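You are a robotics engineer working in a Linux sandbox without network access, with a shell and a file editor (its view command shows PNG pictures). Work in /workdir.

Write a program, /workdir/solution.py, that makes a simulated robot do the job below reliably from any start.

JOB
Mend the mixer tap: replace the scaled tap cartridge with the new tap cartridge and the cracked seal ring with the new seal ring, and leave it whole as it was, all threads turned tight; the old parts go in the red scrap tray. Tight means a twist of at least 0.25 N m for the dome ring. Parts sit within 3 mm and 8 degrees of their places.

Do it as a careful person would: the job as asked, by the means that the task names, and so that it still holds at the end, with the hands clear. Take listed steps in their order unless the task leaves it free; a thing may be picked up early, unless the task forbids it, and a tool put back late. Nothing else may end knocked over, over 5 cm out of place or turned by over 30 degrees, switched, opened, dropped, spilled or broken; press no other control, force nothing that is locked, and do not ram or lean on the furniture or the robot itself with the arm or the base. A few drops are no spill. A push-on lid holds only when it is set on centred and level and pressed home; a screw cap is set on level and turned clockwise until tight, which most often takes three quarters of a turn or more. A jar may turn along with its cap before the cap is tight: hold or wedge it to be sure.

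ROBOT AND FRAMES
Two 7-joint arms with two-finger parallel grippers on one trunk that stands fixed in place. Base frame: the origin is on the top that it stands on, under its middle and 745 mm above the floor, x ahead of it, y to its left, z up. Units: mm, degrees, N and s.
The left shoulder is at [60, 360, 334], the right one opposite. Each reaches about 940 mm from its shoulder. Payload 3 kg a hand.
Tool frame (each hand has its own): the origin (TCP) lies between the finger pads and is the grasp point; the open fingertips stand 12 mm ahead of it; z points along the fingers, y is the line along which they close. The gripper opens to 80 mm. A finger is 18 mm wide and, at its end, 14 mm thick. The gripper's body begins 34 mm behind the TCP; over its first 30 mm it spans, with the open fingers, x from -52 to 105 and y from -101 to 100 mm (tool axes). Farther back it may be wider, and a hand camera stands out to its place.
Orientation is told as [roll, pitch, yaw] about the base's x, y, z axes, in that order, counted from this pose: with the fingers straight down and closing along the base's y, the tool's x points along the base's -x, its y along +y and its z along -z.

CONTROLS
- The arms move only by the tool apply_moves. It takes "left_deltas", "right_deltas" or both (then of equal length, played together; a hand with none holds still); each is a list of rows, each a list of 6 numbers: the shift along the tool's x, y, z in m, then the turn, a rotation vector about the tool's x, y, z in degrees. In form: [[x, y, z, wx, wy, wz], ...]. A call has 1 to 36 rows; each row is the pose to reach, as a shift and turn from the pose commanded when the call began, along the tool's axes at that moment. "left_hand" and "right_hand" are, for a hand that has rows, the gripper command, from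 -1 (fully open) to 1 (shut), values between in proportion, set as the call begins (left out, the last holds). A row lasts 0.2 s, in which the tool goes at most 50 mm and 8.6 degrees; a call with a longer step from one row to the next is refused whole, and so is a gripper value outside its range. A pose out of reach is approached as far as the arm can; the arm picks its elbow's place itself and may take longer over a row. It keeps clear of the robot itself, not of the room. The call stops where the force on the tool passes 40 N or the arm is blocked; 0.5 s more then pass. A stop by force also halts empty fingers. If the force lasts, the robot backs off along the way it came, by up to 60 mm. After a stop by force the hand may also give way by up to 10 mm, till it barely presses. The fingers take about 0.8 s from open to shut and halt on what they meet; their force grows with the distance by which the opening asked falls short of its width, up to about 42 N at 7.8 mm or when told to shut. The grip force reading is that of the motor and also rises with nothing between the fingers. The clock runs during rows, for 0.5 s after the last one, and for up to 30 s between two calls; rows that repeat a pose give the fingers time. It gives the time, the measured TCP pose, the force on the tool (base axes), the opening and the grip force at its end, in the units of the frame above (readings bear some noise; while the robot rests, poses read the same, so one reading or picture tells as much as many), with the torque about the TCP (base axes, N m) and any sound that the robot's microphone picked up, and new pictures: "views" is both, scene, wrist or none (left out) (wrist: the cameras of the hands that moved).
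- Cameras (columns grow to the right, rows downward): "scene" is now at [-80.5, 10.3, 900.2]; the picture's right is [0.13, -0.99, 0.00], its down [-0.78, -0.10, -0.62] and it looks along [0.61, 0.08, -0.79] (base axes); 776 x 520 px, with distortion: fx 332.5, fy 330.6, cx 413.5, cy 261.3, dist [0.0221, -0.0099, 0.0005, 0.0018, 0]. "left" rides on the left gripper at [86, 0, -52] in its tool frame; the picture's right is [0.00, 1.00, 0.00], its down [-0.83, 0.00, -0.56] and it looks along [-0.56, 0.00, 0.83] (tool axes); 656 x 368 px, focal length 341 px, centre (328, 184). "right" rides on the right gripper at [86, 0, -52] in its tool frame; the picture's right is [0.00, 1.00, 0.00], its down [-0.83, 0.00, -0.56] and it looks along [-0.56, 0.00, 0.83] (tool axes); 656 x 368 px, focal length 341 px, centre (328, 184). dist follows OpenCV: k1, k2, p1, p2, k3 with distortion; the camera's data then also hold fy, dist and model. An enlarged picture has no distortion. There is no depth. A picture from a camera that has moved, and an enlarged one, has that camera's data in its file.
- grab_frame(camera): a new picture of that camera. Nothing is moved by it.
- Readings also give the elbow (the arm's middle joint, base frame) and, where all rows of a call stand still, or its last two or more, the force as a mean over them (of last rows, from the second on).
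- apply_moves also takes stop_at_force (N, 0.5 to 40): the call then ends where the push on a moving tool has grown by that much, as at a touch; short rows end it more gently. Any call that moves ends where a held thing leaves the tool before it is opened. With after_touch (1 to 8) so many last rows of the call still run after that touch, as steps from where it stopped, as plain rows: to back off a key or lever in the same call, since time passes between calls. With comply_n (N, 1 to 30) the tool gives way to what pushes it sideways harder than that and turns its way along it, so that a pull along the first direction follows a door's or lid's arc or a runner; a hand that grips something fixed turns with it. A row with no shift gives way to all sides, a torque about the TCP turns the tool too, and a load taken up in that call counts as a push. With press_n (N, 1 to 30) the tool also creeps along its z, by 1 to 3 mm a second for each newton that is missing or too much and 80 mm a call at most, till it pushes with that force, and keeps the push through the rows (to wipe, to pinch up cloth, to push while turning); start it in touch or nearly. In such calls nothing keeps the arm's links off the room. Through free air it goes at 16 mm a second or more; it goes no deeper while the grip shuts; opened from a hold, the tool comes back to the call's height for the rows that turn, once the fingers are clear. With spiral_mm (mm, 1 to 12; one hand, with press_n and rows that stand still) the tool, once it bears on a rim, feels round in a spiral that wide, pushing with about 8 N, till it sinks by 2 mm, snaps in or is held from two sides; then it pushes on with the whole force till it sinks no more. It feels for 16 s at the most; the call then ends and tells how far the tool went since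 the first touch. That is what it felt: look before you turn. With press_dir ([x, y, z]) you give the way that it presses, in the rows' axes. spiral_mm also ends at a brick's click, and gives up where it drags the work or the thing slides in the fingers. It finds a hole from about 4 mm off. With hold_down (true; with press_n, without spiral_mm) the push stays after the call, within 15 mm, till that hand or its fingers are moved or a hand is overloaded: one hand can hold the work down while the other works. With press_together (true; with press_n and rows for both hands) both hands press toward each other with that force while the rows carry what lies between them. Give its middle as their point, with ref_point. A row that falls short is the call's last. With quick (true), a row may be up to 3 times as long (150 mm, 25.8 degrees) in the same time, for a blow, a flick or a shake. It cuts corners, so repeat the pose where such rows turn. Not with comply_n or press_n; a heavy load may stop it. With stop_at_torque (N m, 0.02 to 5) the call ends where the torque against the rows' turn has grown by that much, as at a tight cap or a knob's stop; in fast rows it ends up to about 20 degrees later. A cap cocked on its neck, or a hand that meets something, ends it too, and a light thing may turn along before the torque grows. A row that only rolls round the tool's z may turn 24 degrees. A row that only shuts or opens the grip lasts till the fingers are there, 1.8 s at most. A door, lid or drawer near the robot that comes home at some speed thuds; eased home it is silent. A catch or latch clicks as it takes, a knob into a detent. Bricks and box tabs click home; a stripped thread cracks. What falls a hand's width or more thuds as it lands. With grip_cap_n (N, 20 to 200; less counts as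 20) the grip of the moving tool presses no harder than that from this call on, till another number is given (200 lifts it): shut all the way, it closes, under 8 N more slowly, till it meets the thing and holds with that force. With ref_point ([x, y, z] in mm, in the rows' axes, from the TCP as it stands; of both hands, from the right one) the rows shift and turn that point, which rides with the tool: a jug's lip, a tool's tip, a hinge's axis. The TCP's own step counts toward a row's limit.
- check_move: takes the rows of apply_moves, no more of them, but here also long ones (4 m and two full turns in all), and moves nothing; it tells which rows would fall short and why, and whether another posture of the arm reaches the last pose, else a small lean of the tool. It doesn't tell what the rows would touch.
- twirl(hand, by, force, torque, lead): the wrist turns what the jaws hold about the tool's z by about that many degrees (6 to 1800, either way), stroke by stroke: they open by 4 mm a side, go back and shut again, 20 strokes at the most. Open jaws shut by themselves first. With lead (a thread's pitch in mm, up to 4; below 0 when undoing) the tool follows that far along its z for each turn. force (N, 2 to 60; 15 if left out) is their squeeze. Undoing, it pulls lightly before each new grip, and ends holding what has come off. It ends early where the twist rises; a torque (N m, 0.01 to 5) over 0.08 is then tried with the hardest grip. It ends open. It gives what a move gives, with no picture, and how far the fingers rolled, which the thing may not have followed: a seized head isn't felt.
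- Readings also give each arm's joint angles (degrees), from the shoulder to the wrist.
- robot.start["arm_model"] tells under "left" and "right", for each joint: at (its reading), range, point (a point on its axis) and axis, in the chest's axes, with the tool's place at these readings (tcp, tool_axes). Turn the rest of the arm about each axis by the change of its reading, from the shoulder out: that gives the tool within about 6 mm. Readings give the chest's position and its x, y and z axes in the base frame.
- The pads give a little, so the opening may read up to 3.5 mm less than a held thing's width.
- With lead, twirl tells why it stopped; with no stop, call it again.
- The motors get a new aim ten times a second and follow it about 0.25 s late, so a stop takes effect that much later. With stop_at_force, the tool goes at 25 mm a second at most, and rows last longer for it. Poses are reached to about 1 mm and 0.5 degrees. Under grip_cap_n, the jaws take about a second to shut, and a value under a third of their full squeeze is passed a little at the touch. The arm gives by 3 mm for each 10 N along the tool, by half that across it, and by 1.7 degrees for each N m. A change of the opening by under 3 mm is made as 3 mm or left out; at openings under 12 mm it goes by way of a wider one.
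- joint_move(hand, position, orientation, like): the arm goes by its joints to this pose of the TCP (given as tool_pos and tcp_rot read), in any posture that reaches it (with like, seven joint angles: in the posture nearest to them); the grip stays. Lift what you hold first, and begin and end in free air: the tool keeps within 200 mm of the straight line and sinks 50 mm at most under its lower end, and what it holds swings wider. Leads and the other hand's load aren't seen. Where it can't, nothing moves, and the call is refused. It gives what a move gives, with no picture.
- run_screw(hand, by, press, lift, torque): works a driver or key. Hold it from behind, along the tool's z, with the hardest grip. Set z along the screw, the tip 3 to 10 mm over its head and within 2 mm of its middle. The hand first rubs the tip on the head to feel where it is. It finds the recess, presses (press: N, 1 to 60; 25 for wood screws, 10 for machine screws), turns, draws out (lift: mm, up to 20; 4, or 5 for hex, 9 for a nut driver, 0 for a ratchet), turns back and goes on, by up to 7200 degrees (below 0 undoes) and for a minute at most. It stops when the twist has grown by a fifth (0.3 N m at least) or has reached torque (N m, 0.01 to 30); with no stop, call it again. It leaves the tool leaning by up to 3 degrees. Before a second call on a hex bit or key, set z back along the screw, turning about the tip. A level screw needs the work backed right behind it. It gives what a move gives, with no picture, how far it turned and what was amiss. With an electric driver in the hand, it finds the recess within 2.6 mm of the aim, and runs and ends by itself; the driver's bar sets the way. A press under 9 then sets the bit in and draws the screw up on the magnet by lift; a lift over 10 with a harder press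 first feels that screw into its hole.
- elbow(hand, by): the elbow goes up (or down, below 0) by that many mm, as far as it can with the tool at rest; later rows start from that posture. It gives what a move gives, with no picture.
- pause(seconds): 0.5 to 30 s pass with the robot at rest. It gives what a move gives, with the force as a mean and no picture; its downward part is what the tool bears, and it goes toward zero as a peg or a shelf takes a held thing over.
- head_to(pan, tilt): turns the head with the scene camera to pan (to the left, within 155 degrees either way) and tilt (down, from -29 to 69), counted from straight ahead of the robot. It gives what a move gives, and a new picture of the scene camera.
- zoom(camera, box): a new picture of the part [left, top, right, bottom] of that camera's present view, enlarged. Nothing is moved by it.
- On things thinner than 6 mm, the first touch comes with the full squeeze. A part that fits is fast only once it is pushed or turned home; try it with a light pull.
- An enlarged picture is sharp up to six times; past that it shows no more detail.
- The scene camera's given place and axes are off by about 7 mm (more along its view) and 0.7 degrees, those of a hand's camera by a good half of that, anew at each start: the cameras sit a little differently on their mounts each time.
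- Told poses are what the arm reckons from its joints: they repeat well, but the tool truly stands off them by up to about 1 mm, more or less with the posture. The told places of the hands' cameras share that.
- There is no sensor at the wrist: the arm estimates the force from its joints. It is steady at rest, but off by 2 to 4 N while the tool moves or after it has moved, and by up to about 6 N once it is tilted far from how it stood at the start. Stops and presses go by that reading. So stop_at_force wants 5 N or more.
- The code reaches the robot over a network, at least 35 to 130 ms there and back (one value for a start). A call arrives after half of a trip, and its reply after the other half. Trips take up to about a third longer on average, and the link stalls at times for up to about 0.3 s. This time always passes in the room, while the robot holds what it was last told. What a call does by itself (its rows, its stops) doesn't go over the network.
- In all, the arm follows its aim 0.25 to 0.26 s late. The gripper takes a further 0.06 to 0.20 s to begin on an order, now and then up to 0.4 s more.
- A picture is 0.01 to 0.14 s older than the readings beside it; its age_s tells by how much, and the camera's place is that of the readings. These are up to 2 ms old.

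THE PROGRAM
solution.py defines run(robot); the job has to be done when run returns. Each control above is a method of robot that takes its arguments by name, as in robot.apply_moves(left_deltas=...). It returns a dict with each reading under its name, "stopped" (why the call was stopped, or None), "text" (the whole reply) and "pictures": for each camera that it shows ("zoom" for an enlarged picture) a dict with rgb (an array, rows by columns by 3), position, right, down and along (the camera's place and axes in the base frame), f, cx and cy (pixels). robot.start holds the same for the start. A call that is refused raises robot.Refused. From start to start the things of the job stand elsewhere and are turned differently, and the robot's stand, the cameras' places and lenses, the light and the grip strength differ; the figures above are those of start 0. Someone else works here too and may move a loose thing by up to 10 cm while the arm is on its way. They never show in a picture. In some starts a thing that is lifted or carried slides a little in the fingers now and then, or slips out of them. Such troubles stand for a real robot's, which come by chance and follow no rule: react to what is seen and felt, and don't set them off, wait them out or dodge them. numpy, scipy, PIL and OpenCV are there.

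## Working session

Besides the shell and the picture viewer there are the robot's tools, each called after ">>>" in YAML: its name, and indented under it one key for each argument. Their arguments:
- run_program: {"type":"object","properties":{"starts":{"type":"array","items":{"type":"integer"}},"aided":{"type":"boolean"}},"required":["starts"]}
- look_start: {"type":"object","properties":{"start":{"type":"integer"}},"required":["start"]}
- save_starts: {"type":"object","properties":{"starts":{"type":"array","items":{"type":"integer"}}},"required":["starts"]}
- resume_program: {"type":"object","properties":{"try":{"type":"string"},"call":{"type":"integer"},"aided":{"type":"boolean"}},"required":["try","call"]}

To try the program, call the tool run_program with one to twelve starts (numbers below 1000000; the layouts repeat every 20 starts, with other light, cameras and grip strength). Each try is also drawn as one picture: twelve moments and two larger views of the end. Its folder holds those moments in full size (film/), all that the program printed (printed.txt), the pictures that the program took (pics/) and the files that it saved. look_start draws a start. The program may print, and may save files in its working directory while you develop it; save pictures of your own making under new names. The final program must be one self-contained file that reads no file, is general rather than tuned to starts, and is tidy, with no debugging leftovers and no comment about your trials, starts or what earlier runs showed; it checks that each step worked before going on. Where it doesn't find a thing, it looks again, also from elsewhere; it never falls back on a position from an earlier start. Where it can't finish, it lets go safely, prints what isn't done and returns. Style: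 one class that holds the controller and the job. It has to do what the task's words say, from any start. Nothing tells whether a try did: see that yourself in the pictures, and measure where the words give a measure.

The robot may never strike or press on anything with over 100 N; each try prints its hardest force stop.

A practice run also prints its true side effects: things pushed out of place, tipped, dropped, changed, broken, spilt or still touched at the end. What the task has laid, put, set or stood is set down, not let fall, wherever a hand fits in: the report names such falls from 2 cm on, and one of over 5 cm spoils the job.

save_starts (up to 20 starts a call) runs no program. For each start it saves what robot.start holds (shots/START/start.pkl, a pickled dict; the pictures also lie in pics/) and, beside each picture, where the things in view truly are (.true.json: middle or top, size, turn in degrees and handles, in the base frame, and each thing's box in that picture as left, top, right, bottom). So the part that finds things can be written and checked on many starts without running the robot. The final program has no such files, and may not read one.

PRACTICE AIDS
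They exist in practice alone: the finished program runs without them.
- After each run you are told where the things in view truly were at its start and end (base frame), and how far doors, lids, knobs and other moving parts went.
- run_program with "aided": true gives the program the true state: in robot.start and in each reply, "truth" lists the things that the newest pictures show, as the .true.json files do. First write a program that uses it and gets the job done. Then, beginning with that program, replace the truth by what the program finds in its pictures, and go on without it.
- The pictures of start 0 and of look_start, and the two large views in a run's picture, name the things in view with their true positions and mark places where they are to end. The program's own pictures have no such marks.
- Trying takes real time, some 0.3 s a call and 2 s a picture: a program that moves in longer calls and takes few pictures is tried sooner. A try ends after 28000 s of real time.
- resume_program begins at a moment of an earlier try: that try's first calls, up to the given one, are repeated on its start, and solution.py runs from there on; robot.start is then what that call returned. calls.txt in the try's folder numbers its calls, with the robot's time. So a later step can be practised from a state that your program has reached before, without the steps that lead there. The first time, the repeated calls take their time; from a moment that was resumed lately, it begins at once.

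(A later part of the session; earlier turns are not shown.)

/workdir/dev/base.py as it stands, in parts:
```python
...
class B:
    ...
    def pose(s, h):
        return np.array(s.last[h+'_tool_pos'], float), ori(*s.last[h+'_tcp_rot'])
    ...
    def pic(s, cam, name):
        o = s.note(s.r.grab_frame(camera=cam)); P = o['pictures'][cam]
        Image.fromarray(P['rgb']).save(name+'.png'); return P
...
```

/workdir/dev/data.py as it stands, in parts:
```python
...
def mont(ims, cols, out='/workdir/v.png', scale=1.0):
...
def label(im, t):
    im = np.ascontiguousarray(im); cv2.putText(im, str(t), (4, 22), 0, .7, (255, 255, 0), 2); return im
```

```bash
cd /workdir && for r in 2 7; do awk '/# pick_up new seal/{p=1;n=0} p{if($0 ~ /^    /){print; n++} if(n>7){p=0; print ""}}' runs/030_start$r/dev.txt | grep -v picture | cut -c1-230; done | head -70; grep -n STOP runs/030_start7/dev.txt | cut -c1-290
```

```text
    173 t295.5 r n1 d[0.0, 0.0, 0.0, 0.0, 0.0, 0.0] {'right_hand': -0.2749999999999999} -> [540.5, 202.7, 99.7] [-0.2, 0.4, 154.5] F [0.9, 1.4, 0.6] T 0.09 w 51.0 g 0.1  
    174 t297.7 r n8 d[-0.7, 0.2, 43.6, -0.2, -0.2, 19.7]  -> [540.5, 203.2, 56.6] [0.1, -0.1, 134.9] F [1.4, 2.1, 0.7] T 0.09 w 51.0 g 0.0  
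    176 t299.7 r n6 d[0.1, 0.2, 25.3, 0.0, 0.0, 0.0] {'stop_at_force': 12} -> [539.9, 203.4, 30.2] [0.2, -0.1, 134.9] F [1.8, 0.3, 0.7] T 0.17 w 51.0 g 0.0  
    177 t301.0 r n1 d[0.0, 0.0, 0.0, 0.0, 0.0, 0.0] {'right_hand': 0.11499999999999999} -> [539.8, 203.4, 30.3] [0.2, -0.1, 134.9] F [0.8, -0.8, 1.0] T 0.13 w 35.4 g 1.4  
    178 t303.0 r n7 d[-0.0, 0.0, -14.0, -0.0, -0.0, -0.0]  -> [540.2, 203.4, 44.5] [0.2, -0.1, 134.9] F [0.4, -0.3, 1.0] T 0.03 w 35.2 g 0.8  
    179 t304.1 r n2 d[0.0, 0.1, -2.0, 0.0, 0.0, 0.0]  -> [540.1, 203.0, 46.8] [0.2, -0.1, 134.9] F [0.4, -0.2, -0.5] T 0.12 w 35.4 g 2.5  
    180 t308.3 r n17 d[49.8, 204.7, -106.9, 0.1, 0.1, -0.3]  -> [430.5, 22.9, 153.5] [-0.2, -0.1, 135.4] F [0.5, 0.3, 1.3] T 0.21 w 35.0 g 0.1  

    210 t357.9 r n1 d[0.0, 0.0, 0.0, 0.0, 0.0, 0.0] {'right_hand': -0.2749999999999999} -> [539.5, 203.0, 100.3] [-0.2, 0.2, 154.3] F [0.4, 1.2, -1.0] T 0.05 w 51.0 g 0.1  
    211 t359.7 r n6 d[0.1, 0.1, 43.9, -0.1, -0.1, 19.6]  -> [539.8, 202.7, 55.8] [-0.1, 0.1, 134.7] F [1.7, -1.1, 0.3] T 0.07 w 51.0 g 0.0  
    213 t361.7 r n6 d[0.3, 0.1, 25.1, -0.0, -0.0, -0.1] {'stop_at_force': 12} -> [539.7, 202.4, 30.9] [-0.1, 0.1, 134.7] F [0.4, -2.0, -0.2] T 0.02 w 51.0 g 0.0  
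    214 t362.8 r n1 d[0.0, 0.0, 0.0, 0.0, 0.0, 0.0] {'right_hand': 0.11499999999999999} -> [539.7, 202.5, 31.1] [-0.1, 0.1, 135.2] F [1.1, -0.4, 0.2] T 0.1 w 35.4 g 2.2  
    215 t365.0 r n8 d[0.0, -0.0, -14.0, 0.0, -0.0, -0.0]  -> [540.1, 202.1, 44.8] [-0.1, 0.1, 135.2] F [0.9, 0.0, -0.3] T 0.03 w 35.0 g 0.0  
    216 t366.1 r n2 d[-0.2, -0.0, -2.1, -0.0, -0.0, 0.1]  -> [540.1, 202.0, 46.5] [-0.1, 0.1, 134.7] F [0.9, -0.2, -0.6] T 0.04 w 35.0 g 0.0  
    217 t370.3 r n17 d[50.2, 203.6, -108.2, -0.1, -0.1, -0.3]  -> [431.1, 23.1, 155.3] [0.3, -0.1, 135.3] F [1.6, -1.0, -0.1] T 0.21 w 35.0 g 0.1  

    247 t418.9 r n1 d[0.0, 0.0, 0.0, 0.0, 0.0, 0.0] {'right_hand': -0.2749999999999999} -> [539.5, 203.0, 99.7] [0.0, 0.3, 154.4] F [0.4, -0.4, -1.4] T 0.1 w 50.6 g 0.1  
    248 t421.3 r n8 d[0.3, 0.1, 44.1, -0.0, -0.2, 19.6]  -> [540.4, 202.6, 56.0] [0.0, -0.1, 135.0] F [-0.1, 1.3, -2.2] T 0.06 w 50.6 g 0.1  
    250 t423.3 r n6 d[-0.1, 0.0, 25.3, 0.0, 0.0, 0.0] {'stop_at_force': 12} -> [540.2, 202.1, 30.3] [0.0, -0.1, 135.0] F [1.6, -1.0, 2.5] T 0.24 w 50.6 g 0.0  
    251 t424.9 r n1 d[0.0, 0.0, 0.0, 0.0, 0.0, 0.0] {'right_hand': 0.11499999999999999} -> [540.2, 202.1, 30.4] [0.0, -0.1, 135.0] F [1.5, -0.9, 2.8] T 0.24 w 35.5 g 2.4  
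    252 t427.0 r n8 d[-0.0, 0.0, -14.0, -0.0, -0.0, -0.0]  -> [540.8, 202.1, 44.4] [0.0, -0.1, 135.0] F [0.5, -0.7, 0.7] T 0.16 w 35.4 g 0.9  STOP stopped in row 8 (right hand): the held thing left the tool; the commanded pose is 
    253 t428.0 r n1 d[0.0, 0.0, 0.0, 0.0, 0.0, 0.0] {'right_hand': -0.2250000000000001} -> [540.7, 202.1, 44.3] [0.0, -0.1, 135.0] F [0.6, -0.8, 0.8] T 0.16 w 49.3 g 0.0  
    254 t431.2 r n13 d[-0.2, 0.0, -125.6, -0.0, 0.0, -0.0]  -> [541.3, 202.1, 170.3] [0.0, -0.1, 135.0] F [-0.4, 0.9, 1.5] T 0.21 w 49.3 g 0.0  

    260 t438.5 r n1 d[0.0, 0.0, 0.0, 0.0, 0.0, 0.0] {'right_hand': -0.2749999999999999} -> [540.1, 202.8, 100.0] [-0.1, -0.3, 64.8] F [-1.6, 2.3, 0.0] T 0.13 w 51.0 g 0.0  
    261 t441.9 r n13 d[0.3, -0.7, 44.0, -0.2, 0.1, -70.3]  -> [540.8, 201.8, 56.5] [0.2, -0.1, 134.8] F [1.1, -1.0, 0.3] T 0.1 w 51.0 g 0.0  
    263 t443.9 r n6 d[-0.4, -0.1, 25.4, 0.1, 0.0, -0.0] {'stop_at_force': 12} -> [541.2, 202.4, 31.0] [0.2, -0.1, 134.8] F [0.6, -0.7, -2.9] T 0.19 w 51.0 g 0.0  
    264 t445.0 r n1 d[0.0, 0.0, 0.0, 0.0, 0.0, 0.0] {'right_hand': 0.11499999999999999} -> [541.0, 202.4, 30.9] [0.2, -0.1, 134.8] F [0.6, -0.6, -2.6] T 0.18 w 35.2 g 0.5  
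    265 t447.0 r n7 d[-0.0, 0.0, -14.0, -0.0, 0.0, -0.0]  -> [540.4, 202.6, 44.6] [0.2, -0.1, 134.8] F [1.9, 1.2, -1.4] T 0.13 w 35.0 g 0.0  
    266 t448.1 r n2 d[0.1, -0.1, -2.1, 0.0, 0.0, -0.0]  -> [540.5, 202.7, 46.4] [0.2, -0.1, 134.8] F [1.1, 0.6, -1.1] T 0.11 w 35.0 g 0.1  
    267 t452.3 r n17 d[50.3, 204.7, -107.7, 0.1, 0.1, -0.4]  -> [431.3, 22.5, 154.1] [0.0, -0.1, 135.3] F [0.6, -0.2, 0.4] T 0.2 w 35.0 g 0.1  

    220 t349.3 r n1 d[0.0, 0.0, 0.0, 0.0, 0.0, 0.0] {'right_hand': -0.2749999999999999} -> [540.6, 201.2, 99.8] [-0.1, -0.1, 154.7] F [-2.0, -0.4, 0.8] T 0.19 w 50.7 g 0.0  
    221 t351.1 r n6 d[0.5, -0.1, 43.9, -0.1, 0.1, 4.7]  -> [540.4, 201.4, 56.3] [-0.1, -0.2, 150.0] F [-0.2, -0.7, 0.6] T 0.01 w 50.7 g 0.0  
    223 t352.9 r n6 d[0.3, 0.3, 25.3, -0.0, 0.1, 0.0] {'stop_at_force': 12} -> [541.0, 200.8, 31.1] [-0.1, -0.2, 150.0] F [0.5, -0.4, 1.3] T 0.23 w 50.7 g 0.1  
    224 t354.2 r n1 d[0.0, 0.0, 0.0, 0.0, 0.0, 0.0] {'right_hand': 0.11499999999999999} -> [541.0, 201.0, 31.2] [-0.1, -0.1, 150.1] F [0.2, 0.1, 1.9] T 0.33 w 35.0 g 7.5  
    225 t356.9 r n8 d[-0.0, -0.0, -14.0, -0.0, -0.0, 0.0]  -> [540.9, 201.1, 45.0] [-0.1, -0.1, 150.0] F [0.2, -0.4, -0.7] T 0.05 w 36.3 g 0.0  
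    226 t357.8 r n2 d[0.0, 0.0, -2.0, -0.0, 0.0, -0.0]  -> [540.8, 200.9, 47.4] [-0.1, -0.1, 150.0] F [-0.3, 0.0, -0.7] T 0.04 w 36.3 g 0.0  
    227 t362.0 r n17 d[-4.5, 211.6, -108.3, -0.1, 0.1, 14.5]  -> [430.2, 20.5, 155.3] [-0.1, 0.2, 135.2] F [-1.1, -0.4, 0.8] T 0.2 w 36.3 g 0.1  

    257 t408.2 r n1 d[0.0, 0.0, 0.0, 0.0, 0.0, 0.0] {'right_hand': -0.2749999999999999} -> [541.4, 200.5, 99.7] [-0.2, 0.0, 154.4] F [-1.3, 0.5, 0.5] T 0.03 w 51.0 g 0.0  
    258 t409.9 r n6 d[-0.2, -0.0, 44.0, -0.1, 0.0, 4.3]  -> [541.3, 201.1, 56.4] [-0.3, 0.0, 150.3] F [-1.7, 0.0, 1.1] T 0.07 w 51.0 g 0.0  
    260 t411.8 r n6 d[-0.0, 0.3, 25.4, -0.1, 0.0, 0.1] {'stop_at_force': 12} -> [540.7, 200.6, 30.2] [-0.2, 0.0, 150.3] F [-1.9, -0.6, 1.9] T 0.15 w 51.0 g 0.1  
    261 t412.7 r n1 d[0.0, 0.0, 0.0, 0.0, 0.0, 0.0] {'right_hand': 0.11499999999999999} -> [541.1, 200.7, 30.6] [0.0, 0.2, 149.9] F [-1.7, -1.2, 1.5] T 0.11 w 35.4 g 1.5  
    262 t414.9 r n8 d[0.0, -0.0, -14.0, -0.0, 0.0, 0.0]  -> [541.0, 200.7, 44.3] [0.0, 0.2, 149.9] F [0.3, -0.5, -0.6] T 0.07 w 35.2 g 0.9  
    263 t415.8 r n2 d[-0.0, -0.0, -2.1, 0.0, -0.0, -0.1]  -> [541.1, 200.7, 46.5] [0.0, 0.2, 149.9] F [-0.3, 0.5, -0.5] T 0.09 w 35.0 g 0.0  
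    264 t420.0 r n17 d[-4.2, 211.6, -108.4, -0.0, -0.1, 14.6]  -> [431.9, 19.6, 155.1] [0.0, -0.1, 135.7] F [-0.5, 0.9, 1.4] T 0.2 w 35.0 g 0.2  

    294 t466.4 r n1 d[0.0, 0.0, 0.0, 0.0, 0.0, 0.0] {'right_hand': -0.2749999999999999} -> [542.0, 200.4, 99.8] [0.3, 0.1, 154.5] F [-0.5, -0.1, 1.4] T 0.0 w 51.0 g 0.0  
    295 t468.2 r n6 d[-0.3, -0.2, 43.8, 0.2, -0.1, 4.3]  -> [541.6, 201.0, 56.7] [0.0, 0.0, 150.0] F [-0.8, -1.1, 2.1] T 0.22 w 51.0 g 0.0  
    297 t470.0 r n6 d[0.5, 0.1, 25.5, -0.0, 0.0, -0.0] {'stop_at_force': 12} -> [542.2, 201.0, 30.5] [0.0, 0.0, 150.0] F [-2.0, 1.1, 2.9] T 0.24 w 51.0 g 0.1  
    298 t471.0 r n1 d[0.0, 0.0, 0.0, 0.0, 0.0, 0.0] {'right_hand': 0.11499999999999999} -> [542.2, 200.9, 30.5] [0.0, 0.0, 150.0] F [-1.7, 1.3, 3.1] T 0.25 w 35.5 g 1.9  
    299 t473.1 r n8 d[0.0, 0.0, -14.0, 0.0, -0.0, 0.0]  -> [542.0, 200.6, 44.7] [0.1, 0.0, 150.0] F [-1.7, 0.6, -2.0] T 0.01 w 35.3 g 1.0  
    300 t473.9 r n1 d[0.0, -0.1, -2.0, 0.0, 0.0, -0.0]  -> [542.2, 200.5, 46.7] [0.0, 0.0, 150.0] F [-1.6, 0.6, -2.3] T 0.1 w 35.3 g 1.6  
    301 t478.1 r n17 d[-5.9, 212.1, -107.8, -0.0, 0.0, 14.7]  -> [431.2, 18.9, 154.1] [-0.1, -0.1, 135.6] F [-1.1, 1.0, 1.1] T 0.09 w 35.3 g 1.2  

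46:    32 t59.7 r n6 d[0.0, 0.1, 5.2, 0.1, 0.0, 0.0] {'stop_at_force': 8} -> [333.1, -93.1, 26.6] [0.1, -0.1, 105.1] F [-0.9, -0.4, 0.3] T 0.12 w 44.1 g 37.8  STOP stopped in row 6 (right hand): the force on the tool changed by as much as was asked; the commanded pose now l
429:    326 t520.2 r n24 d[-0.1, -0.1, 57.9, -0.0, -0.0, -0.1] {'stop_at_force': 12} -> [431.3, 20.5, 104.9] [-0.2, 0.1, -149.1] F [-0.9, 0.1, 1.5] T 0.18 w 49.2 g 37.8  STOP stopped in row 24 (right hand): the force on the tool changed by as much as was asked; the commanded pose now 
461:    354 t571.7 r n16 d[0.0, 0.0, 1.2, 0.0, 0.0, 240.0] {'stop_at_torque': 0.55} -> [431.1, 20.3, 100.4] [0.1, -0.2, 68.2] F [-1.6, -0.2, 0.4] T -0.3 w 48.8 g 36.3  STOP stopped in row 11 (right hand): the torque grew by the amount asked; the commanded pose is now the measured on
501:    383 t614.4 r n22 d[0.0, 0.0, 15.0, -0.0, 0.0, 0.0] {'stop_at_force': 34} -> [431.6, 20.7, 129.3] [-0.2, -0.2, 134.4] F [-2.3, 0.6, 1.8] T 0.2 w 44.1 g 37.7 HEARD snap STOP stopped in row 22 (right hand): the force on the tool passed its limit at 40 N (the readings are from after th
```

```bash
cd /workdir && ls runs | head -40 | tr '\n' ' '; grep -ln "seal" dev/e*.py; for f in $(grep -l "'seal ring'" dev/e*.py); do echo "== $f"; grep -n -A14 "'seal ring'" $f | cut -c1-220 | head -40; done | head -120
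```

```text
002_start0 003_start0 004_start0 005_start0 006_start0 007_start0 008_start0 009_start2 009_start4 010_start2 011_start2 012_start2 013_start2 014_start2 015_start2 016_start2 017_start2 018_start2 019_start2 020_start2 021_start2 022_start2 023_start2 024_start0 024_start1 024_start10 024_start11 024_start12 024_start13 024_start14 024_start19 024_start3 024_start5 024_start7 024_start8 025_start7 026_start1 026_start7 027_start2 028_start7 dev/e1.py
dev/e10.py
dev/e13.py
dev/e3.py
dev/e4.py
dev/e5.py
dev/e6.py
== dev/e1.py
4:    C = np.array(b.T['tap cartridge']['centre']); S = np.array(b.T['seal ring']['centre'])
5-    b.go('left', [560, 520, 400])
6-    b.go('right', [600, -100, 350], tilted(45, 0)); b.show('right')
7-    b.look_at('right', D + [0,0,0], 230, tilted(45, 35)); b.show('right')
8-    b.pic('right', 'tap45')
9-    b.zoom_at('right', D, 70, 'tap45z')
10-    b.zoom_at('right', C, 45, 'cart45z')
11-    b.go('right', [500, -50, 330], tilted(45, 0)); b.show('right')
12-    b.look_at('right', C, 220, tilted(-30, 10)); b.show('right')
13-    b.pic('right', 'cartb')
14-    b.zoom_at('right', C, 45, 'cartbz')
15-    b.go('right', [600, 150, 300], tilted(45, 0)); b.show('right')
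16-    b.look_at('right', S, 160, tilted(135, 15)); b.show('right')
17-    b.pic('right', 'seal')
18-    b.zoom_at('right', S, 30, 'sealz')
== dev/e10.py
17:    C = np.array(T['tap cartridge']['centre']) * [1, 1, 0]; S = np.array(T['seal ring']['centre']) * [1, 1, 0]; Y = np.array(T['scrap tray']['centre']) * [1, 1, 0]
18-    b.go(h, Y + 190*Z, tilted(135, 0), hold=1); snap(h, 'tray')
19-    b.go(h, S + 130*Z, tilted(135, 0), hold=1); snap(h, 'seal')
20-    if T['tap cartridge']['tilt'] < 10:
21-        b.go(h, S + 200*Z); b.go(h, C + 190*Z, tilted(135, 0), hold=1); snap(h, 'cart135')
22-        b.go(h, C + 190*Z, tilted(225, 0), hold=1); snap(h, 'cart225')
23-    else:
24-        b.go(h, S + 250*Z); b.go(h, [560, -250, 330], tilted(90, 0)); h = 'left'
25-        b.go(h, C + 300*Z, tilted(-90, 0), hold=1)
26-        for y in (-135, -45):
27-            b.go(h, C + 130*Z, tilted(y, 0), hold=1); snap(h, f'lying{y}')
28-        b.go(h, C + 300*Z)
29-        for y in (-45, -135, -225):
30-            b.go(h, A + 215*Z, tilted(y, 0), hold=1); snap(h, f'tap{y}')
31-    pickle.dump(log, open('log.pkl', 'wb'))
== dev/e3.py
15:    b.go(h, S + 60*Z, step=8); b.show(h); b.pic(h, 'a7'); tr(b, 'seal ring')
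== dev/e4.py
28:    go(S + 155*Z, step=12); b.show(h); go(A + 155*Z, tilted(135, 0), step=15); b.pic(h, 'a5'); tr(b, 'seal ring')
29:    go(A + 128*Z, step=8); b.show(h); b.pic(h, 'a6'); tr(b, 'seal ring')
30:    go(A + 109*Z, step=2, stop_at_force=12); b.show(h, 'seal on'); b.pic(h, 'a7'); tr(b, 'seal ring')
31:    go(grip=50, hold=2); go(A + 170*Z); b.pic(h, 'a8'); tr(b, 'seal ring'); go(A + 175*Z)
== dev/e5.py
10:        go(S + (z+12)*Z, step=3); wg('  up'); b.pic(h, f'a{z}_{w}'); tr(b, 'seal ring')
11-        go(S + (z+3)*Z, step=3); go(grip=48, hold=1)
== dev/e6.py
8:    go(S + 45*Z, step=4); wg('up'); go(S + 160*Z, step=15); tr(b, 'seal ring')
9:    go(A + 160*Z, tilted(135, 0), step=15); b.pic(h, 's1'); tr(b, 'seal ring', 'tap cartridge')
10:    go(A + 128*Z, step=8); b.show(h); b.pic(h, 's2'); tr(b, 'seal ring')
11:    go(A + 119*Z, step=2, stop_at_force=12); b.show(h); b.pic(h, 's3'); tr(b, 'seal ring')
12:    go(A + 109*Z, step=2, stop_at_force=12); b.show(h, 'seal on'); b.pic(h, 's4'); tr(b, 'seal ring')
13:    go(grip=50); go(A + 170*Z); b.pic(h, 's5'); tr(b, 'seal ring', 'tap cartridge')
14-    D = np.array([406.6, -118.4, 0])
15-    go(D + 170*Z, tilted(45, 0), grip=66); go(D + 24*Z, step=20); b.pic(h, 'd0'); go(grip=0); b.show(h, 'dome')
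16-    go(D + 165*Z, step=15); go(A + 165*Z, tilted(225, 0), step=15); b.pic(h, 'd1'); tr(b, 'dome ring')
17-    go(A + 128*Z, step=8); b.pic(h, 'd2')
18:    go(A + 98*Z, step=2, stop_at_force=10); b.show(h, 'down'); b.pic(h, 'd3'); tr(b, 'dome ring', 'seal ring')
```

```bash
cd /workdir && cat dev/base.py | cut -c1-220
```

```text
import numpy as np, cv2
from scipy.spatial.transform import Rotation as Rot
from PIL import Image
R0 = np.diag([-1.0, 1.0, -1.0])
def ori(roll, pitch, yaw):
    return Rot.from_euler('xyz', [roll, pitch, yaw], degrees=True).as_matrix() @ R0
def rpy(R):
    return Rot.from_matrix(R @ R0).as_euler('xyz', degrees=True)
CAM_P = np.array([86., 0, -52]); CAM_A = np.array([-0.5605, 0, 0.8282])
class B:
    def __init__(s, robot):
        s.r = robot; s.last = robot.start; s.T = {}
        if "left_tool_pos" not in s.last: s.last = {**s.last, **robot.pause(seconds=0.5)}
        s.cmd = {h: (np.array(s.last[h+'_tool_pos'], float), ori(*s.last[h+'_tcp_rot'])) for h in ('left', 'right')}
        s.note(robot.start)
    def note(s, o):
        s.last = {**s.last, 'heard': None, **o}
        tr = o.get('truth')
        if tr:
            for t in (tr['things'] if isinstance(tr, dict) else tr): s.T[t['name']] = t
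        return o
    def pose(s, h):
        return np.array(s.last[h+'_tool_pos'], float), ori(*s.last[h+'_tcp_rot'])
    def show(s, h, tag=''):
        o = s.last
        print(tag, 't', o['clock'], 'p', o[h+'_tool_pos'], 'yaw', o[h+'_tcp_rot'][2], 'F', o[h+'_wrist_force'], 'w', o[h+'_grip_width'], 'g', o[h+'_grip_force'], o.get('heard') or '')
    def go(s, h, p=None, R=None, grip=None, step=40., ang=8., hold=0, **kw):
        p0, Ra = s.cmd[h]
        p = p0 if p is None else np.array(p, float); R = Ra if R is None else R
        d = Ra.T @ (p - p0); w = Rot.from_matrix(Ra.T @ R).as_rotvec(degrees=True)
        n = int(max(1, np.ceil(np.linalg.norm(d)/step), np.ceil(np.linalg.norm(w)/ang)))
        rows = [list(np.r_[d*k/n/1000, w*k/n]) for k in range(1, n+1)]
        rows += [rows[-1]]*hold
        a = {h+'_deltas': [[float(v) for v in r] for r in rows]}
        if grip is not None: a[h+'_hand'] = float(1 - grip/40.)
        o = s.note(s.r.apply_moves(**a, **kw))
        if o['stopped']: print('   STOP', o['clock'], o['stopped'][:90])
        if o['stopped'] or any(k in kw for k in ('press_n', 'comply_n')): s.cmd[h] = s.pose(h)
        else: s.cmd[h] = (p, R)
        return o
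    def sync(s, h): s.cmd[h] = s.pose(h)
    def look_at(s, h, target, dist, R):
        p = np.array(target, float) - R @ (CAM_P + CAM_A*dist)
        return s.go(h, p, R)
    def pic(s, cam, name):
        o = s.note(s.r.grab_frame(camera=cam)); P = o['pictures'][cam]
        Image.fromarray(P['rgb']).save(name+'.png'); return P
    def zoom(s, cam, box, name):
        o = s.note(s.r.zoom(camera=cam, box=[int(b) for b in box])); P = o['pictures']['zoom']
        Image.fromarray(P['rgb']).save(name+'.png'); return P
    def zoom_at(s, h, X, half, name):
        p, R = s.pose(h); c = p + R @ CAM_P; a = R @ CAM_A; r = R[:, 1]; d = np.cross(a, r)
        v = np.array(X, float) - c; z = v @ a; u = 328 + 341*(v@r)/z; w = 184 + 341*(v@d)/z; k = 341*half/z
        return s.zoom(h, [max(0,u-k), max(0,w-k), min(656,u+k), min(368,w+k)], name)
def tilted(yaw, tilt):
    "tool heading yaw; the fingers lean forward (away from the camera side) by tilt"
    return Rot.from_euler('z', yaw, degrees=True).as_matrix() @ ori(0, -tilt, 0)
def settle(b, h, p, R, tol=0.25, n=3):
    for k in range(n):
        q, Q = b.pose(h)
        e = np.array(p) - q; w = Rot.from_matrix(R @ Q.T)
        if np.linalg.norm(e) < tol and np.degrees(w.magnitude()) < 0.2: break
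        c, C = b.cmd[h]
        b.go(h, c + e, w.as_matrix() @ C, hold=1)
        print('   settle', np.round(e, 2), '->', np.round(np.array(p) - b.pose(h)[0], 2))
def tr(b, *names):
    for n in names: print('   TRUE', n, {k: b.T.get(n, {}).get(k) for k in ('centre', 'yaw', 'tilt')})
BX = np.array([1, 1, 0])/np.sqrt(2); BY = np.array([-1, 1, 0])/np.sqrt(2); Z = np.array([0, 0, 1.])
```

```bash
cd /workdir && cat dev/e5.py dev/e6.py | head -24 | cut -c1-200; for r in 010 011 012 013 014 015 016; do if grep -q "up" runs/${r}_start2/printed.txt; then echo == $r; head -44 runs/${r}_start2/printed.txt | cut -c1-150; fi; done | head -110
```

```text
def run(robot):
    b = B(robot); h = 'right'
    S = np.array([541, 201.5, 0.])
    go = lambda *a, **k: b.go(h, *a, **k)
    def wg(tag):
        print(tag, b.last['clock'], 'z', b.pose(h)[0][2], 'w', b.last[h+'_grip_width'], 'g', b.last[h+'_grip_force'])
    for z, w in ((31, 35.2), (31, 33), (27, 34), (31, 31), (27, 35.8), (27, 33)):
        go(S + z*Z); go(grip=w); wg(f'== z {z} cmd {w}')
        for k in range(2): b.note(robot.pause(seconds=0.5)); wg('   ')
        go(S + (z+12)*Z, step=3); wg('  up'); b.pic(h, f'a{z}_{w}'); tr(b, 'seal ring')
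        go(S + (z+3)*Z, step=3); go(grip=48, hold=1)
def run(robot):
    b = B(robot); h = 'right'
    S = np.array([541, 201.3, 0.]); A = np.array([431.8, 20.3, 0])
    go = lambda *a, **k: b.go(h, *a, **k)
    def wg(tag):
        print(tag, b.last['clock'], 'z', b.pose(h)[0][2], 'w', b.last[h+'_grip_width'], 'g', b.last[h+'_grip_force'])
    go(S + 30*Z); b.pic(h, 's0'); go(grip=35.4); wg('grip')
    go(S + 45*Z, step=4); wg('up'); go(S + 160*Z, step=15); tr(b, 'seal ring')
    go(A + 160*Z, tilted(135, 0), step=15); b.pic(h, 's1'); tr(b, 'seal ring', 'tap cartridge')
    go(A + 128*Z, step=8); b.show(h); b.pic(h, 's2'); tr(b, 'seal ring')
    go(A + 119*Z, step=2, stop_at_force=12); b.show(h); b.pic(h, 's3'); tr(b, 'seal ring')
    go(A + 109*Z, step=2, stop_at_force=12); b.show(h, 'seal on'); b.pic(h, 's4'); tr(b, 'seal ring')
    go(grip=50); go(A + 170*Z); b.pic(h, 's5'); tr(b, 'seal ring', 'tap cartridge')
== 016
== z 31 cmd 35.2 163.6 z 30.9 w 35.5 g 1.4
    164.7 z 30.9 w 35.5 g 1.9
    165.8 z 30.9 w 35.5 g 1.7
  up 167.2 z 42.7 w 35.4 g 0.4
   TRUE seal ring {'centre': [541.0, 201.0, 33.0], 'yaw': 45.0, 'tilt': 0}
== z 31 cmd 33 172.3 z 31.2 w 34.2 g 14.3
    173.5 z 31.2 w 34.2 g 14.2
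    174.6 z 31.2 w 34.2 g 14.2
   STOP 175.8 stopped in row 4 (right hand): the held thing left the tool; the commanded pose is now the
  up 175.8 z 41.3 w 31.8 g 1.7
   TRUE seal ring {'centre': [542.0, 201.0, 32.0], 'yaw': 46.0, 'tilt': 4}
== z 27 cmd 34 180.6 z 26.9 w 34.7 g 4.9
    181.8 z 26.9 w 34.7 g 4.8
    182.9 z 26.9 w 34.7 g 5.3
   STOP 183.9 stopped in row 4 (right hand): the held thing left the tool; the commanded pose is now the
  up 183.9 z 35.7 w 33.9 g 1.0
   TRUE seal ring {'centre': [542.0, 200.0, 29.0], 'yaw': 45.0, 'tilt': 2}
== z 31 cmd 31 189.4 z 31.4 w 32.0 g 5.8
    190.6 z 31.3 w 32.0 g 5.9
    191.7 z 31.3 w 32.0 g 5.8
   STOP 192.9 stopped in row 4 (right hand): the held thing left the tool; the commanded pose is now the
  up 192.9 z 41.7 w 22.7 g 7.5
   TRUE seal ring {'centre': [539.0, 200.0, 26.0], 'yaw': 60.0, 'tilt': 1}
== z 27 cmd 35.8 197.8 z 26.7 w 36.2 g 1.6
    199.0 z 26.8 w 36.2 g 1.5
    200.1 z 26.5 w 35.5 g 0.0
  up 201.5 z 38.8 w 35.8 g 1.4
   TRUE seal ring {'centre': [540.0, 201.0, 33.0], 'yaw': 60.0, 'tilt': 1}
== z 27 cmd 33 206.1 z 27.1 w 34.1 g 7.0
    207.2 z 27.0 w 34.1 g 6.6
    208.3 z 26.9 w 34.1 g 6.3
   STOP 209.5 stopped in row 4 (right hand): the held thing left the tool; the commanded pose is now the
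  up 209.5 z 37.6 w 33.0 g 0.3
   TRUE seal ring {'centre': [541.0, 200.0, 31.0], 'yaw': 60.0, 'tilt': 1}
```

```bash
cd /workdir && cat > dev/e14.py <<'E'
def run(robot):
    b = B(robot); h = 'right'
    S = b.pose(h)[0]*[1,1,0]
    go = lambda *a, **k: b.go(h, *a, **k)
    def wg(): return f"z{b.pose(h)[0][2]:.0f}:{b.last[h+'_grip_width']}/{b.last[h+'_grip_force']}" + ('!' if b.last['stopped'] else '')
    for z, w in ((30, 34.4), (30, 32), (30, 28), (30, 24), (27, 30), (30, 0)):
        go(S + z*Z); go(grip=w); L = [f'== z {z} cmd {w}', wg()]
        for dz in (2, 4, 6, 9, 12, 16, 22, 30):
            go(S + (z+dz)*Z, step=1.5); L.append(wg())
        go(hold=3); L.append(wg())
        b.pic(h, f'a{z}_{w}'); t = b.T['seal ring']; print(*L, t['centre'], t['tilt'], t['size'])
        go(S + (z+1)*Z, step=3); go(grip=50, hold=1); b.pic(h, 'x'); t = b.T['seal ring']; print('   back', t['centre'], t['tilt'])
        S = np.array(t['centre'])*[1,1,0] + [-.9,1.2,0]
E
cat dev/base.py dev/e14.py > solution.py
```

```text
(no output)
```

>>> resume_program:
  try: "030_start2"
  call: 176
  aided: true

```text
start 2: the program ran to its end; ended at 411 s after 90 calls; force stops 0; side effects: mixer board is still touched; picture: runs/031_start2/film.png
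truly, at the start (base frame, mm): tap cartridge middle [508.0, 147.0, 46.0], turned 19.0 degrees; seal ring middle [541.0, 202.0, 23.0], turned 45.0 degrees; dome ring middle [431.0, 21.0, 98.0], turned 45.0 degrees; tap lever middle [454.0, -2.0, 131.0], turned 45.0 degrees; red scrap tray top [603.0, 90.0, 16.0], turned 45.0 degrees; tap body middle [450.0, 2.0, 54.0], turned 45.0 degrees; mixer tap board middle [442.0, 11.0, 11.0], turned 45.0 degrees; scrap tray middle [603.0, 90.0, 25.0], turned 45.0 degrees; blue pyjama top middle [350.0, 582.0, 39.0], its own corners (two of the hem, then the upper outer ends) [[538.0, 566.0, 2.0], [334.0, 769.0, 2.0], [316.0, 647.0, 47.0], [410.0, 546.0, 47.0]], the middle of its top edge [420.0, 654.0, 47.0], 43% lying open
truly, at the end (base frame, mm): tap cartridge middle [433.0, 21.0, 98.0], turned 44.0 degrees; seal ring middle [500.0, 163.0, 15.0], turned -136.0 degrees; dome ring middle [290.0, -7.0, 24.0], turned 105.0 degrees; tap lever middle [341.0, -123.0, 28.0], turned 15.0 degrees; red scrap tray top [603.0, 90.0, 16.0], turned 45.0 degrees; scrap tray middle [603.0, 90.0, 25.0], turned 45.0 degrees; tap body middle [450.0, 3.0, 54.0], turned 45.0 degrees; mixer tap board middle [442.0, 11.0, 11.0], turned 45.0 degrees; mixer tap leaflet middle [248.0, 187.0, 133.0], turned 43.0 degrees; blue pyjama top middle [350.0, 582.0, 39.0], its own corners (two of the hem, then the upper outer ends) [[538.0, 566.0, 2.0], [334.0, 769.0, 2.0], [316.0, 647.0, 47.0], [410.0, 546.0, 47.0]], the middle of its top edge [420.0, 654.0, 47.0], 43% lying open
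== z 30 cmd 34.4 z31:34.6/3.0 z32:34.2/1.6 z35:34.2/1.7 z37:34.2/1.4 z40:34.2/1.2 z42:34.2/1.0 z46:34.2/1.5 z53:34.2/1.7 z61:34.2/1.4 z61:34.2/1.1 [541.0, 202.0, 51.0] 1 [37.0, 37.0, 6.0]
   back [541.0, 202.0, 23.0] 0
   STOP 321.8 stopped in row 2 (right hand): the held thing left the tool; the commanded pose is now the
== z 30 cmd 32 z30:33.4/14.3 z30:33.8/15.3 z35:31.0/3.0! z36:31.0/2.4 z39:30.9/2.4 z42:30.6/0.1 z46:30.6/0.1 z52:30.6/0.1 z60:30.6/0.0 z60:30.6/0.1 [541.0, 202.0, 23.0] 0 [37.0, 37.0, 6.0]
   back [541.0, 202.0, 23.0] 0
   STOP 340.3 stopped in row 2 (right hand): the held thing left the tool; the commanded pose is now the
== z 30 cmd 28 z30:32.8/36.8 z35:28.5/0.0! z34:28.5/0.1 z36:28.5/0.0 z38:28.5/0.0 z42:28.5/0.1 z46:28.5/0.1 z52:28.5/0.0 z60:28.5/0.1 z60:28.5/0.1 [529.0, 190.0, 56.0] 89 [37.0, 37.0, 6.0]
   back [521.0, 182.0, 37.0] 89
== z 30 cmd 24 z34:24.0/2.1 z35:24.0/1.5 z35:23.8/0.8 z36:23.7/0.0 z38:23.7/0.1 z42:23.7/0.1 z46:23.7/0.2 z52:23.7/0.0 z60:23.7/0.1 z60:23.7/0.0 [510.0, 171.0, 56.0] 89 [37.0, 37.0, 6.0]
   back [501.0, 162.0, 31.0] 89
== z 27 cmd 30 z26:30.1/1.7 z28:30.1/1.5 z30:30.1/2.0 z33:30.1/1.7 z35:30.1/1.0 z39:30.1/1.9 z42:30.1/1.4 z49:30.1/1.2 z56:30.1/1.2 z56:30.1/2.2 [500.0, 163.0, 51.0] 161 [37.0, 37.0, 6.0]
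   back [501.0, 164.0, 15.0] 180
== z 30 cmd 0 z30:0.0/38.5 z32:0.0/37.7 z34:0.0/37.6 z37:0.0/37.2 z39:0.0/37.6 z42:0.0/38.1 z46:0.0/37.3 z52:0.0/37.5 z59:0.0/37.9 z59:0.0/37.9 [500.0, 163.0, 15.0] 180 [37.0, 37.0, 6.0]
   back [500.0, 163.0, 15.0] 180
```

```bash
cd /workdir && sed -n '/^    302 /,/^    309 /p' runs/030_start7/dev.txt | cut -c1-200; ls runs/031_start2 runs/031_start2/pics | head -30 | tr '\n' ' '; cd runs/031_start2 && python3 - <<'E'
import cv2,numpy as np,sys
sys.path.insert(0,'/workdir/dev'); from data import *
ims=[label(cv2.imread(f+'.png')[60:340,170:490,::-1].copy(),f) for f in ('a30_34.4','a30_32','a30_28','a27_30')]
mont(ims,4,scale=1.4)
E
```

```text
    302 picture
  check_grip [0.0s] new seal ring: in hand [0.1, -0.0, 10.1] seen-diff [0.3, 0.0, 1.1] rot [0.0, 0.4, 0.0] like 0.33 p [431.3, 18.8, 144.0] yaw -14.4 tilt 0.1 | err [0.3, -1.2, 2.0] true yaw 44.0 tilt
    303 t482.3 r n18 d[-0.2, -0.2, 44.4, -0.0, 0.0, 0.1] {'stop_at_force': 12} -> [431.4, 19.7, 109.3] [-0.1, -0.1, 135.7] F [-2.3, 0.8, 2.3] T 0.05 w 36.5 g 6.2  
  lower [0.2s] lack 2.8
    304 t483.2 r n1 d[0.0, 0.0, 0.0, 0.0, 0.0, 0.0] {'right_hand': -0.2250000000000001} -> [431.4, 19.7, 109.3] [-0.1, -0.1, 135.3] F [-2.5, 1.1, 1.7] T 0.03 w 49.5 g 0.1  
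    305 t484.4 r n3 d[-0.0, 0.0, -28.7, -0.1, 0.1, 0.1]  -> [431.5, 19.2, 138.4] [-0.2, -0.1, 135.3] F [-1.4, 0.9, -1.6] T 0.13 w 49.5 g 0.1  
    306 t485.5 r n1 d[0.0, 0.0, 0.0, 0.0, 0.0, 0.0] {'right_hand': 0.30000000000000004} -> [431.7, 19.4, 138.4] [-0.2, -0.1, 135.3] F [-1.2, 0.8, -1.5] T 0.14 w 27.5 g 0.0  
    307 t488.3 r n11 d[-0.3, 0.0, 26.1, -0.1, 0.1, -0.0] {'stop_at_force': 15} -> [431.3, 20.0, 113.7] [-0.1, -0.1, 135.3] F [-0.8, -1.2, 4.3] T 0.18 w 27.6 g 0.8  
    308 t490.5 r n8 d[-0.2, -0.3, -44.3, -0.0, 0.0, -15.3]  -> [430.9, 20.0, 156.0] [0.1, 0.3, 150.6] F [-0.6, 0.0, 2.2] T -0.02 w 27.5 g 0.0  
    309 t491.8 r n1 d[0.0, 0.0, 0.0, 0.0, 0.0, 0.0] {'right_hand': -1.0} -> [430.9, 20.0, 156.0] [0.1, 0.3, 150.6] F [-0.6, 0.0, 2.2] T -0.01 w 80.0 g 0.1  
runs/031_start2: a27_30.png a30_0.png a30_24.png a30_28.png a30_32.png a30_34.4.png calls.txt film film.png pics printed.txt solution.py x.png  runs/031_start2/pics: 223_right.json 223_right.png 226_right.json 226_right.png 239_right.json 239_right.png 242_right.json 242_right.png 255_right.json 255_right.png 258_right.json 258_right.png 271_right.json 271_right.png 
```

View /workdir/v.png

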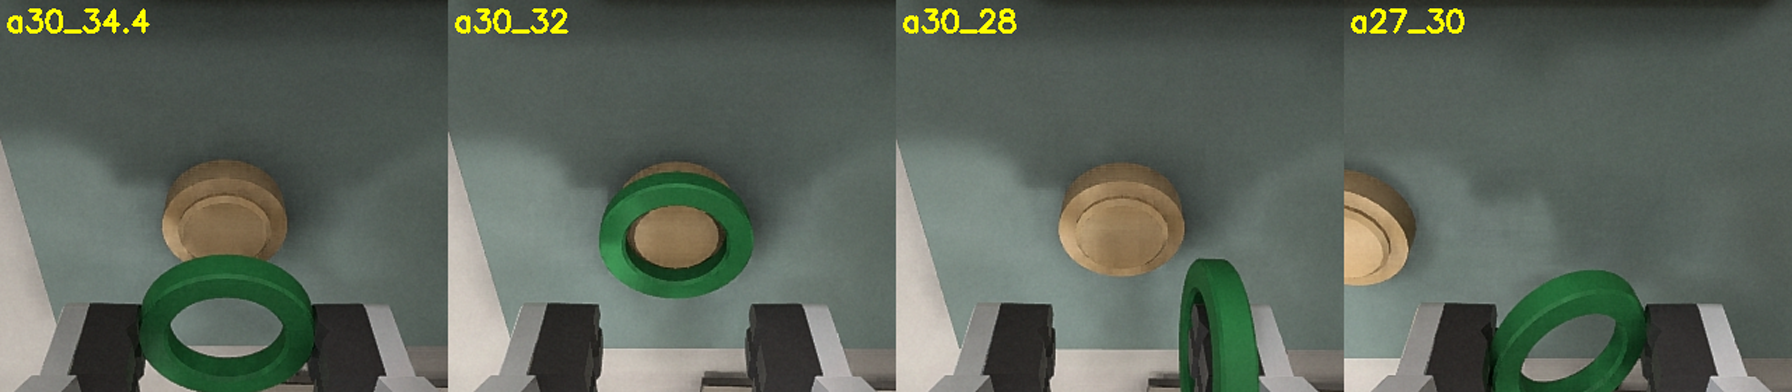

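```bash
cd /workdir && cat > dev/e14.py <<'E'
import builtins
def run(robot):
    b = B(robot); h = 'right'
    S = np.array([540.1, 203.0, 0])
    def go(*a, **k):
        global print
        print = lambda *a: None
        b.go(h, *a, **k); print = builtins.print
    def wg(): return f"{b.last[h+'_grip_width']}/{b.last[h+'_grip_force']}" + ('!' if b.last['stopped'] else '')
    for rep in range(5):
      for z, w in ((30, 34.8), (28, 34.8), (30, 34.2), (28, 34.2), (28, 33.6)):
        go(S + z*Z); go(grip=w); L = [f'z{z} c{w}', wg()]
        go(S + (z+5)*Z, step=1); L.append(wg())
        go(S + (z+30)*Z, step=5); L.append(wg())
        go(S + (z+30)*Z + [30, 0, 0], step=30);  go(S + (z+30)*Z, step=30); L.append(wg())
        b.pic(h, 'x'); t = b.T['seal ring']; print(*L, round(b.pose(h)[0][2] - t['centre'][2] - (z - 23), 1), t['tilt'])
        go(S + (z+0.5)*Z, step=5); go(grip=50, hold=1); b.pic(h, 'x'); t = b.T['seal ring']
        if t['centre'][2] != 23 or t['tilt'] > 8: print('   lost', t['centre'], t['tilt']); return
E
cat dev/base.py dev/e14.py > solution.py
```

```text
(no output)
```

>>> resume_program:
  try: "030_start2"
  call: 176
  aided: true

```text
start 2: the program ran to its end; ended at 369 s after 60 calls; force stops 0; side effects: none; picture: runs/032_start2/film.png
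truly, at the start (base frame, mm): tap cartridge middle [508.0, 147.0, 46.0], turned 19.0 degrees; seal ring middle [541.0, 202.0, 23.0], turned 45.0 degrees; dome ring middle [431.0, 21.0, 98.0], turned 45.0 degrees; tap lever middle [454.0, -2.0, 131.0], turned 45.0 degrees; red scrap tray top [603.0, 90.0, 16.0], turned 45.0 degrees; tap body middle [450.0, 2.0, 54.0], turned 45.0 degrees; mixer tap board middle [442.0, 11.0, 11.0], turned 45.0 degrees; scrap tray middle [603.0, 90.0, 25.0], turned 45.0 degrees; blue pyjama top middle [350.0, 582.0, 39.0], its own corners (two of the hem, then the upper outer ends) [[538.0, 566.0, 2.0], [334.0, 769.0, 2.0], [316.0, 647.0, 47.0], [410.0, 546.0, 47.0]], the middle of its top edge [420.0, 654.0, 47.0], 43% lying open
truly, at the end (base frame, mm): tap cartridge middle [433.0, 21.0, 98.0], turned 44.0 degrees; seal ring middle [577.0, 193.0, 15.0], turned 0.0 degrees; dome ring middle [290.0, -7.0, 24.0], turned 105.0 degrees; tap lever middle [341.0, -123.0, 28.0], turned 15.0 degrees; scrap tray middle [603.0, 90.0, 25.0], turned 45.0 degrees; tap body middle [450.0, 3.0, 54.0], turned 45.0 degrees; mixer tap board middle [442.0, 11.0, 11.0], turned 45.0 degrees; mixer tap leaflet middle [248.0, 187.0, 133.0], turned 43.0 degrees; blue pyjama top middle [350.0, 582.0, 39.0], its own corners (two of the hem, then the upper outer ends) [[538.0, 566.0, 2.0], [334.0, 769.0, 2.0], [316.0, 647.0, 47.0], [410.0, 546.0, 47.0]], the middle of its top edge [420.0, 654.0, 47.0], 43% lying open
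z30 c34.8 33.9/6.8 32.6/1.5 33.9/0.0 33.9/0.1 30.5 0
z28 c34.8 33.9/8.3! 35.8/1.3 34.2/1.0 33.9/0.0 29.5 0
z30 c34.2 34.6/2.8 34.1/1.0! 34.1/0.4 34.1/0.3 0.8 1
z28 c34.2 33.8/9.4 32.2/1.1 35.0/0.0 35.0/0.0 30.4 0
z28 c33.6 34.1/4.5 33.4/1.1! 33.4/0.9 33.4/1.1 7.1 1
z30 c34.8 35.5/0.1 35.5/0.1 35.5/0.0 35.5/0.1 38.0 0
   lost [577.0, 193.0, 15.0] 0
```

```bash
cd /workdir && sed -n '/# pick_up old seal/,/# fit_cartridge/p' runs/030_start2/dev.txt | cut -c1-190 | head -24; cat > dev/e14.py <<'E'
import builtins
def run(robot):
    b = B(robot); h = 'right'
    S = np.array([540.1, 203.0, 0])
    def go(*a, **k):
        global print
        print = lambda *a: None
        b.go(h, *a, **k); print = builtins.print
    def wg(): return f"z{b.pose(h)[0][2]:.1f}:{b.last[h+'_grip_width']}/{b.last[h+'_grip_force']}/F{np.round(b.last[h+'_wrist_force']).astype(int).tolist()}".replace(' ','') + ('!' if b.last['stopped'] else '')
    k = 0
    for z, w in ((34, 31), (33, 31), (32, 31), (33, 25), (33, 0)):
        go(S + z*Z, hold=1); go(grip=w); L = [f'z{z} c{w}', wg()]
        b.pic(h, f'g{k}'); k += 1
        for dz in (3, 6, 12, 30):
            go(S + (z+dz)*Z, step=1 if dz < 12 else 4); L.append(wg())
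        b.pic(h, f'g{k}'); k += 1; t = b.T['seal ring']; print(*L, round(b.pose(h)[0][2] - t['centre'][2] - (z - 23), 1), t['tilt'])
        go(S + (z+3)*Z, step=5); go(grip=50, hold=1); b.pic(h, 'x'); t = b.T['seal ring']
        if t['centre'][2] != 23 or t['tilt'] > 8: print('   lost', t['centre'], t['tilt']); return
E
cat dev/base.py dev/e14.py > solution.py
```

```text
# pick_up old seal ring (call 125 t210.7)
  choose [0.1s] [574.6, 63.6, 56.0, 120.1, 0.0, 0.0]
    126 t212.3 r n1 d[0.0, 0.0, 0.0, 0.0, 0.0, 0.0] {'right_hand': -0.2749999999999999} -> [575.2, 65.2, 108.8] [0.0, 0.2, 54.6] F [1.8, 0.7, -1.2] T 0.07 w 51.0 g 0.0  
    127 t215.1 r n11 d[1.1, -0.3, 25.2, 0.1, -0.1, -65.6]  -> [575.1, 63.3, 84.1] [-0.1, 0.2, 119.9] F [-0.5, -0.6, -0.7] T 0.19 w 51.0 g 0.1  
    128 picture
  confirm [0.0s] old seal ring p [574.8, 63.8, 48.0] yaw 45.1 tilt 0.0 | err [-1.2, 0.8, 0.0] true yaw 46.0 tilt 0 like 0.66
    129 t217.1 r n6 d[-0.2, -0.1, 27.9, -0.0, -0.1, -0.1] {'stop_at_force': 12} -> [574.7, 63.6, 56.0] [-0.1, 0.2, 120.3] F [0.1, 0.1, 0.6] T 0.14 w 51.0 g 0.0  
    130 t218.9 r n1 d[0.0, 0.0, 0.0, 0.0, 0.0, 0.0] {'right_hand': 1.0} -> [574.8, 63.4, 56.0] [-0.1, 0.2, 120.3] F [0.1, 0.0, 0.6] T 0.14 w 36.8 g 48.0  
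    131 t221.1 r n8 d[0.0, -0.0, -14.0, -0.0, -0.0, -0.0]  -> [574.5, 63.0, 70.2] [-0.1, 0.2, 120.3] F [1.5, -0.8, -1.1] T 0.18 w 36.8 g 49.0  
    132 t224.9 r n16 d[-0.1, -0.2, -31.9, -0.0, -0.0, 0.0]  -> [574.6, 63.6, 101.6] [-0.2, -0.3, 120.2] F [0.0, -0.2, -0.5] T 0.01 w 17.3 g 48.1  
# put_down scrap tray (call 132 t224.9)
  choose [0.2s] [630.5, 119.0, 29.8, 225.0, 0.0, 0.0]
    133 t229.6 r n18 d[-19.9, -76.1, -3.0, -0.1, -0.1, -104.8]  -> [630.8, 119.7, 105.1] [-0.2, -0.1, -134.9] F [1.6, 0.8, -0.1] T 0.31 w 17.3 g 48.0  
    134 picture
  confirm [0.0s] scrap tray p [602.7, 91.6, 12.3] yaw 45.0 tilt 0.0 | err [-0.3, 1.6, -0.2] true yaw 45.0 tilt 0 like 0.69
    135 t233.4 r n15 d[-0.2, 0.2, 71.3, -0.1, 0.0, 0.0] {'stop_at_force': 12} -> [630.6, 118.9, 33.5] [-0.2, -0.1, -135.0] F [2.5, 0.7, 0.7] T 0.05 w 17.3 g 48.5  
    136 t235.0 r n5 d[0.0, -0.1, 4.9, -0.1, 0.0, -0.0] {'stop_at_force': 8} -> [630.6, 119.0, 28.7] [-0.2, -0.1, -135.0] F [2.6, -0.7, -0.8] T 0.17 w 17.3 g 48.0  
    137 t236.2 r n1 d[0.0, 0.0, 0.0, 0.0, 0.0, 0.0] {'right_hand': -0.2250000000000001} -> [630.5, 119.0, 28.5] [-0.2, -0.1, -135.0] F [2.6, -0.7, -0.7] T 0.17 w 49.3 g 0.0  
    138 t239.7 r n14 d[-0.4, -0.1, -71.3, -0.1, 0.1, 80.0]  -> [630.0, 118.8, 100.3] [-0.2, 0.4, 144.9] F [-0.9, -0.2, -0.2] T 0.14 w 49.3 g 0.1  
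    139 t240.9 r n1 d[0.0, 0.0, 0.0, 0.0, 0.0, 0.0] {'right_hand': -1.0} -> [630.3, 118.8, 99.9] [-0.2, 0.4, 144.9] F [-0.3, -0.3, -0.9] T 0.11 w 80.0 g 0.2  
    140 picture
    141 t244.3 r n12 d[0.1, -0.0, 0.0, -0.3, -0.1, 89.9]  -> [630.4, 118.8, 100.4] [0.1, 0.0, 54.8] F [1.0, 0.5, -0.5] T 0.1 w 80.0 g 0.1  
    142 picture
  spot [0.1s] old seal ring: p [630.0, 118.7, 16.1] yaw 150.0 tilt 0.0 | err [-1.0, 0.7, 0.1] true yaw 151.0 tilt 0 like [0.57, 0.71] tint -0.09
```

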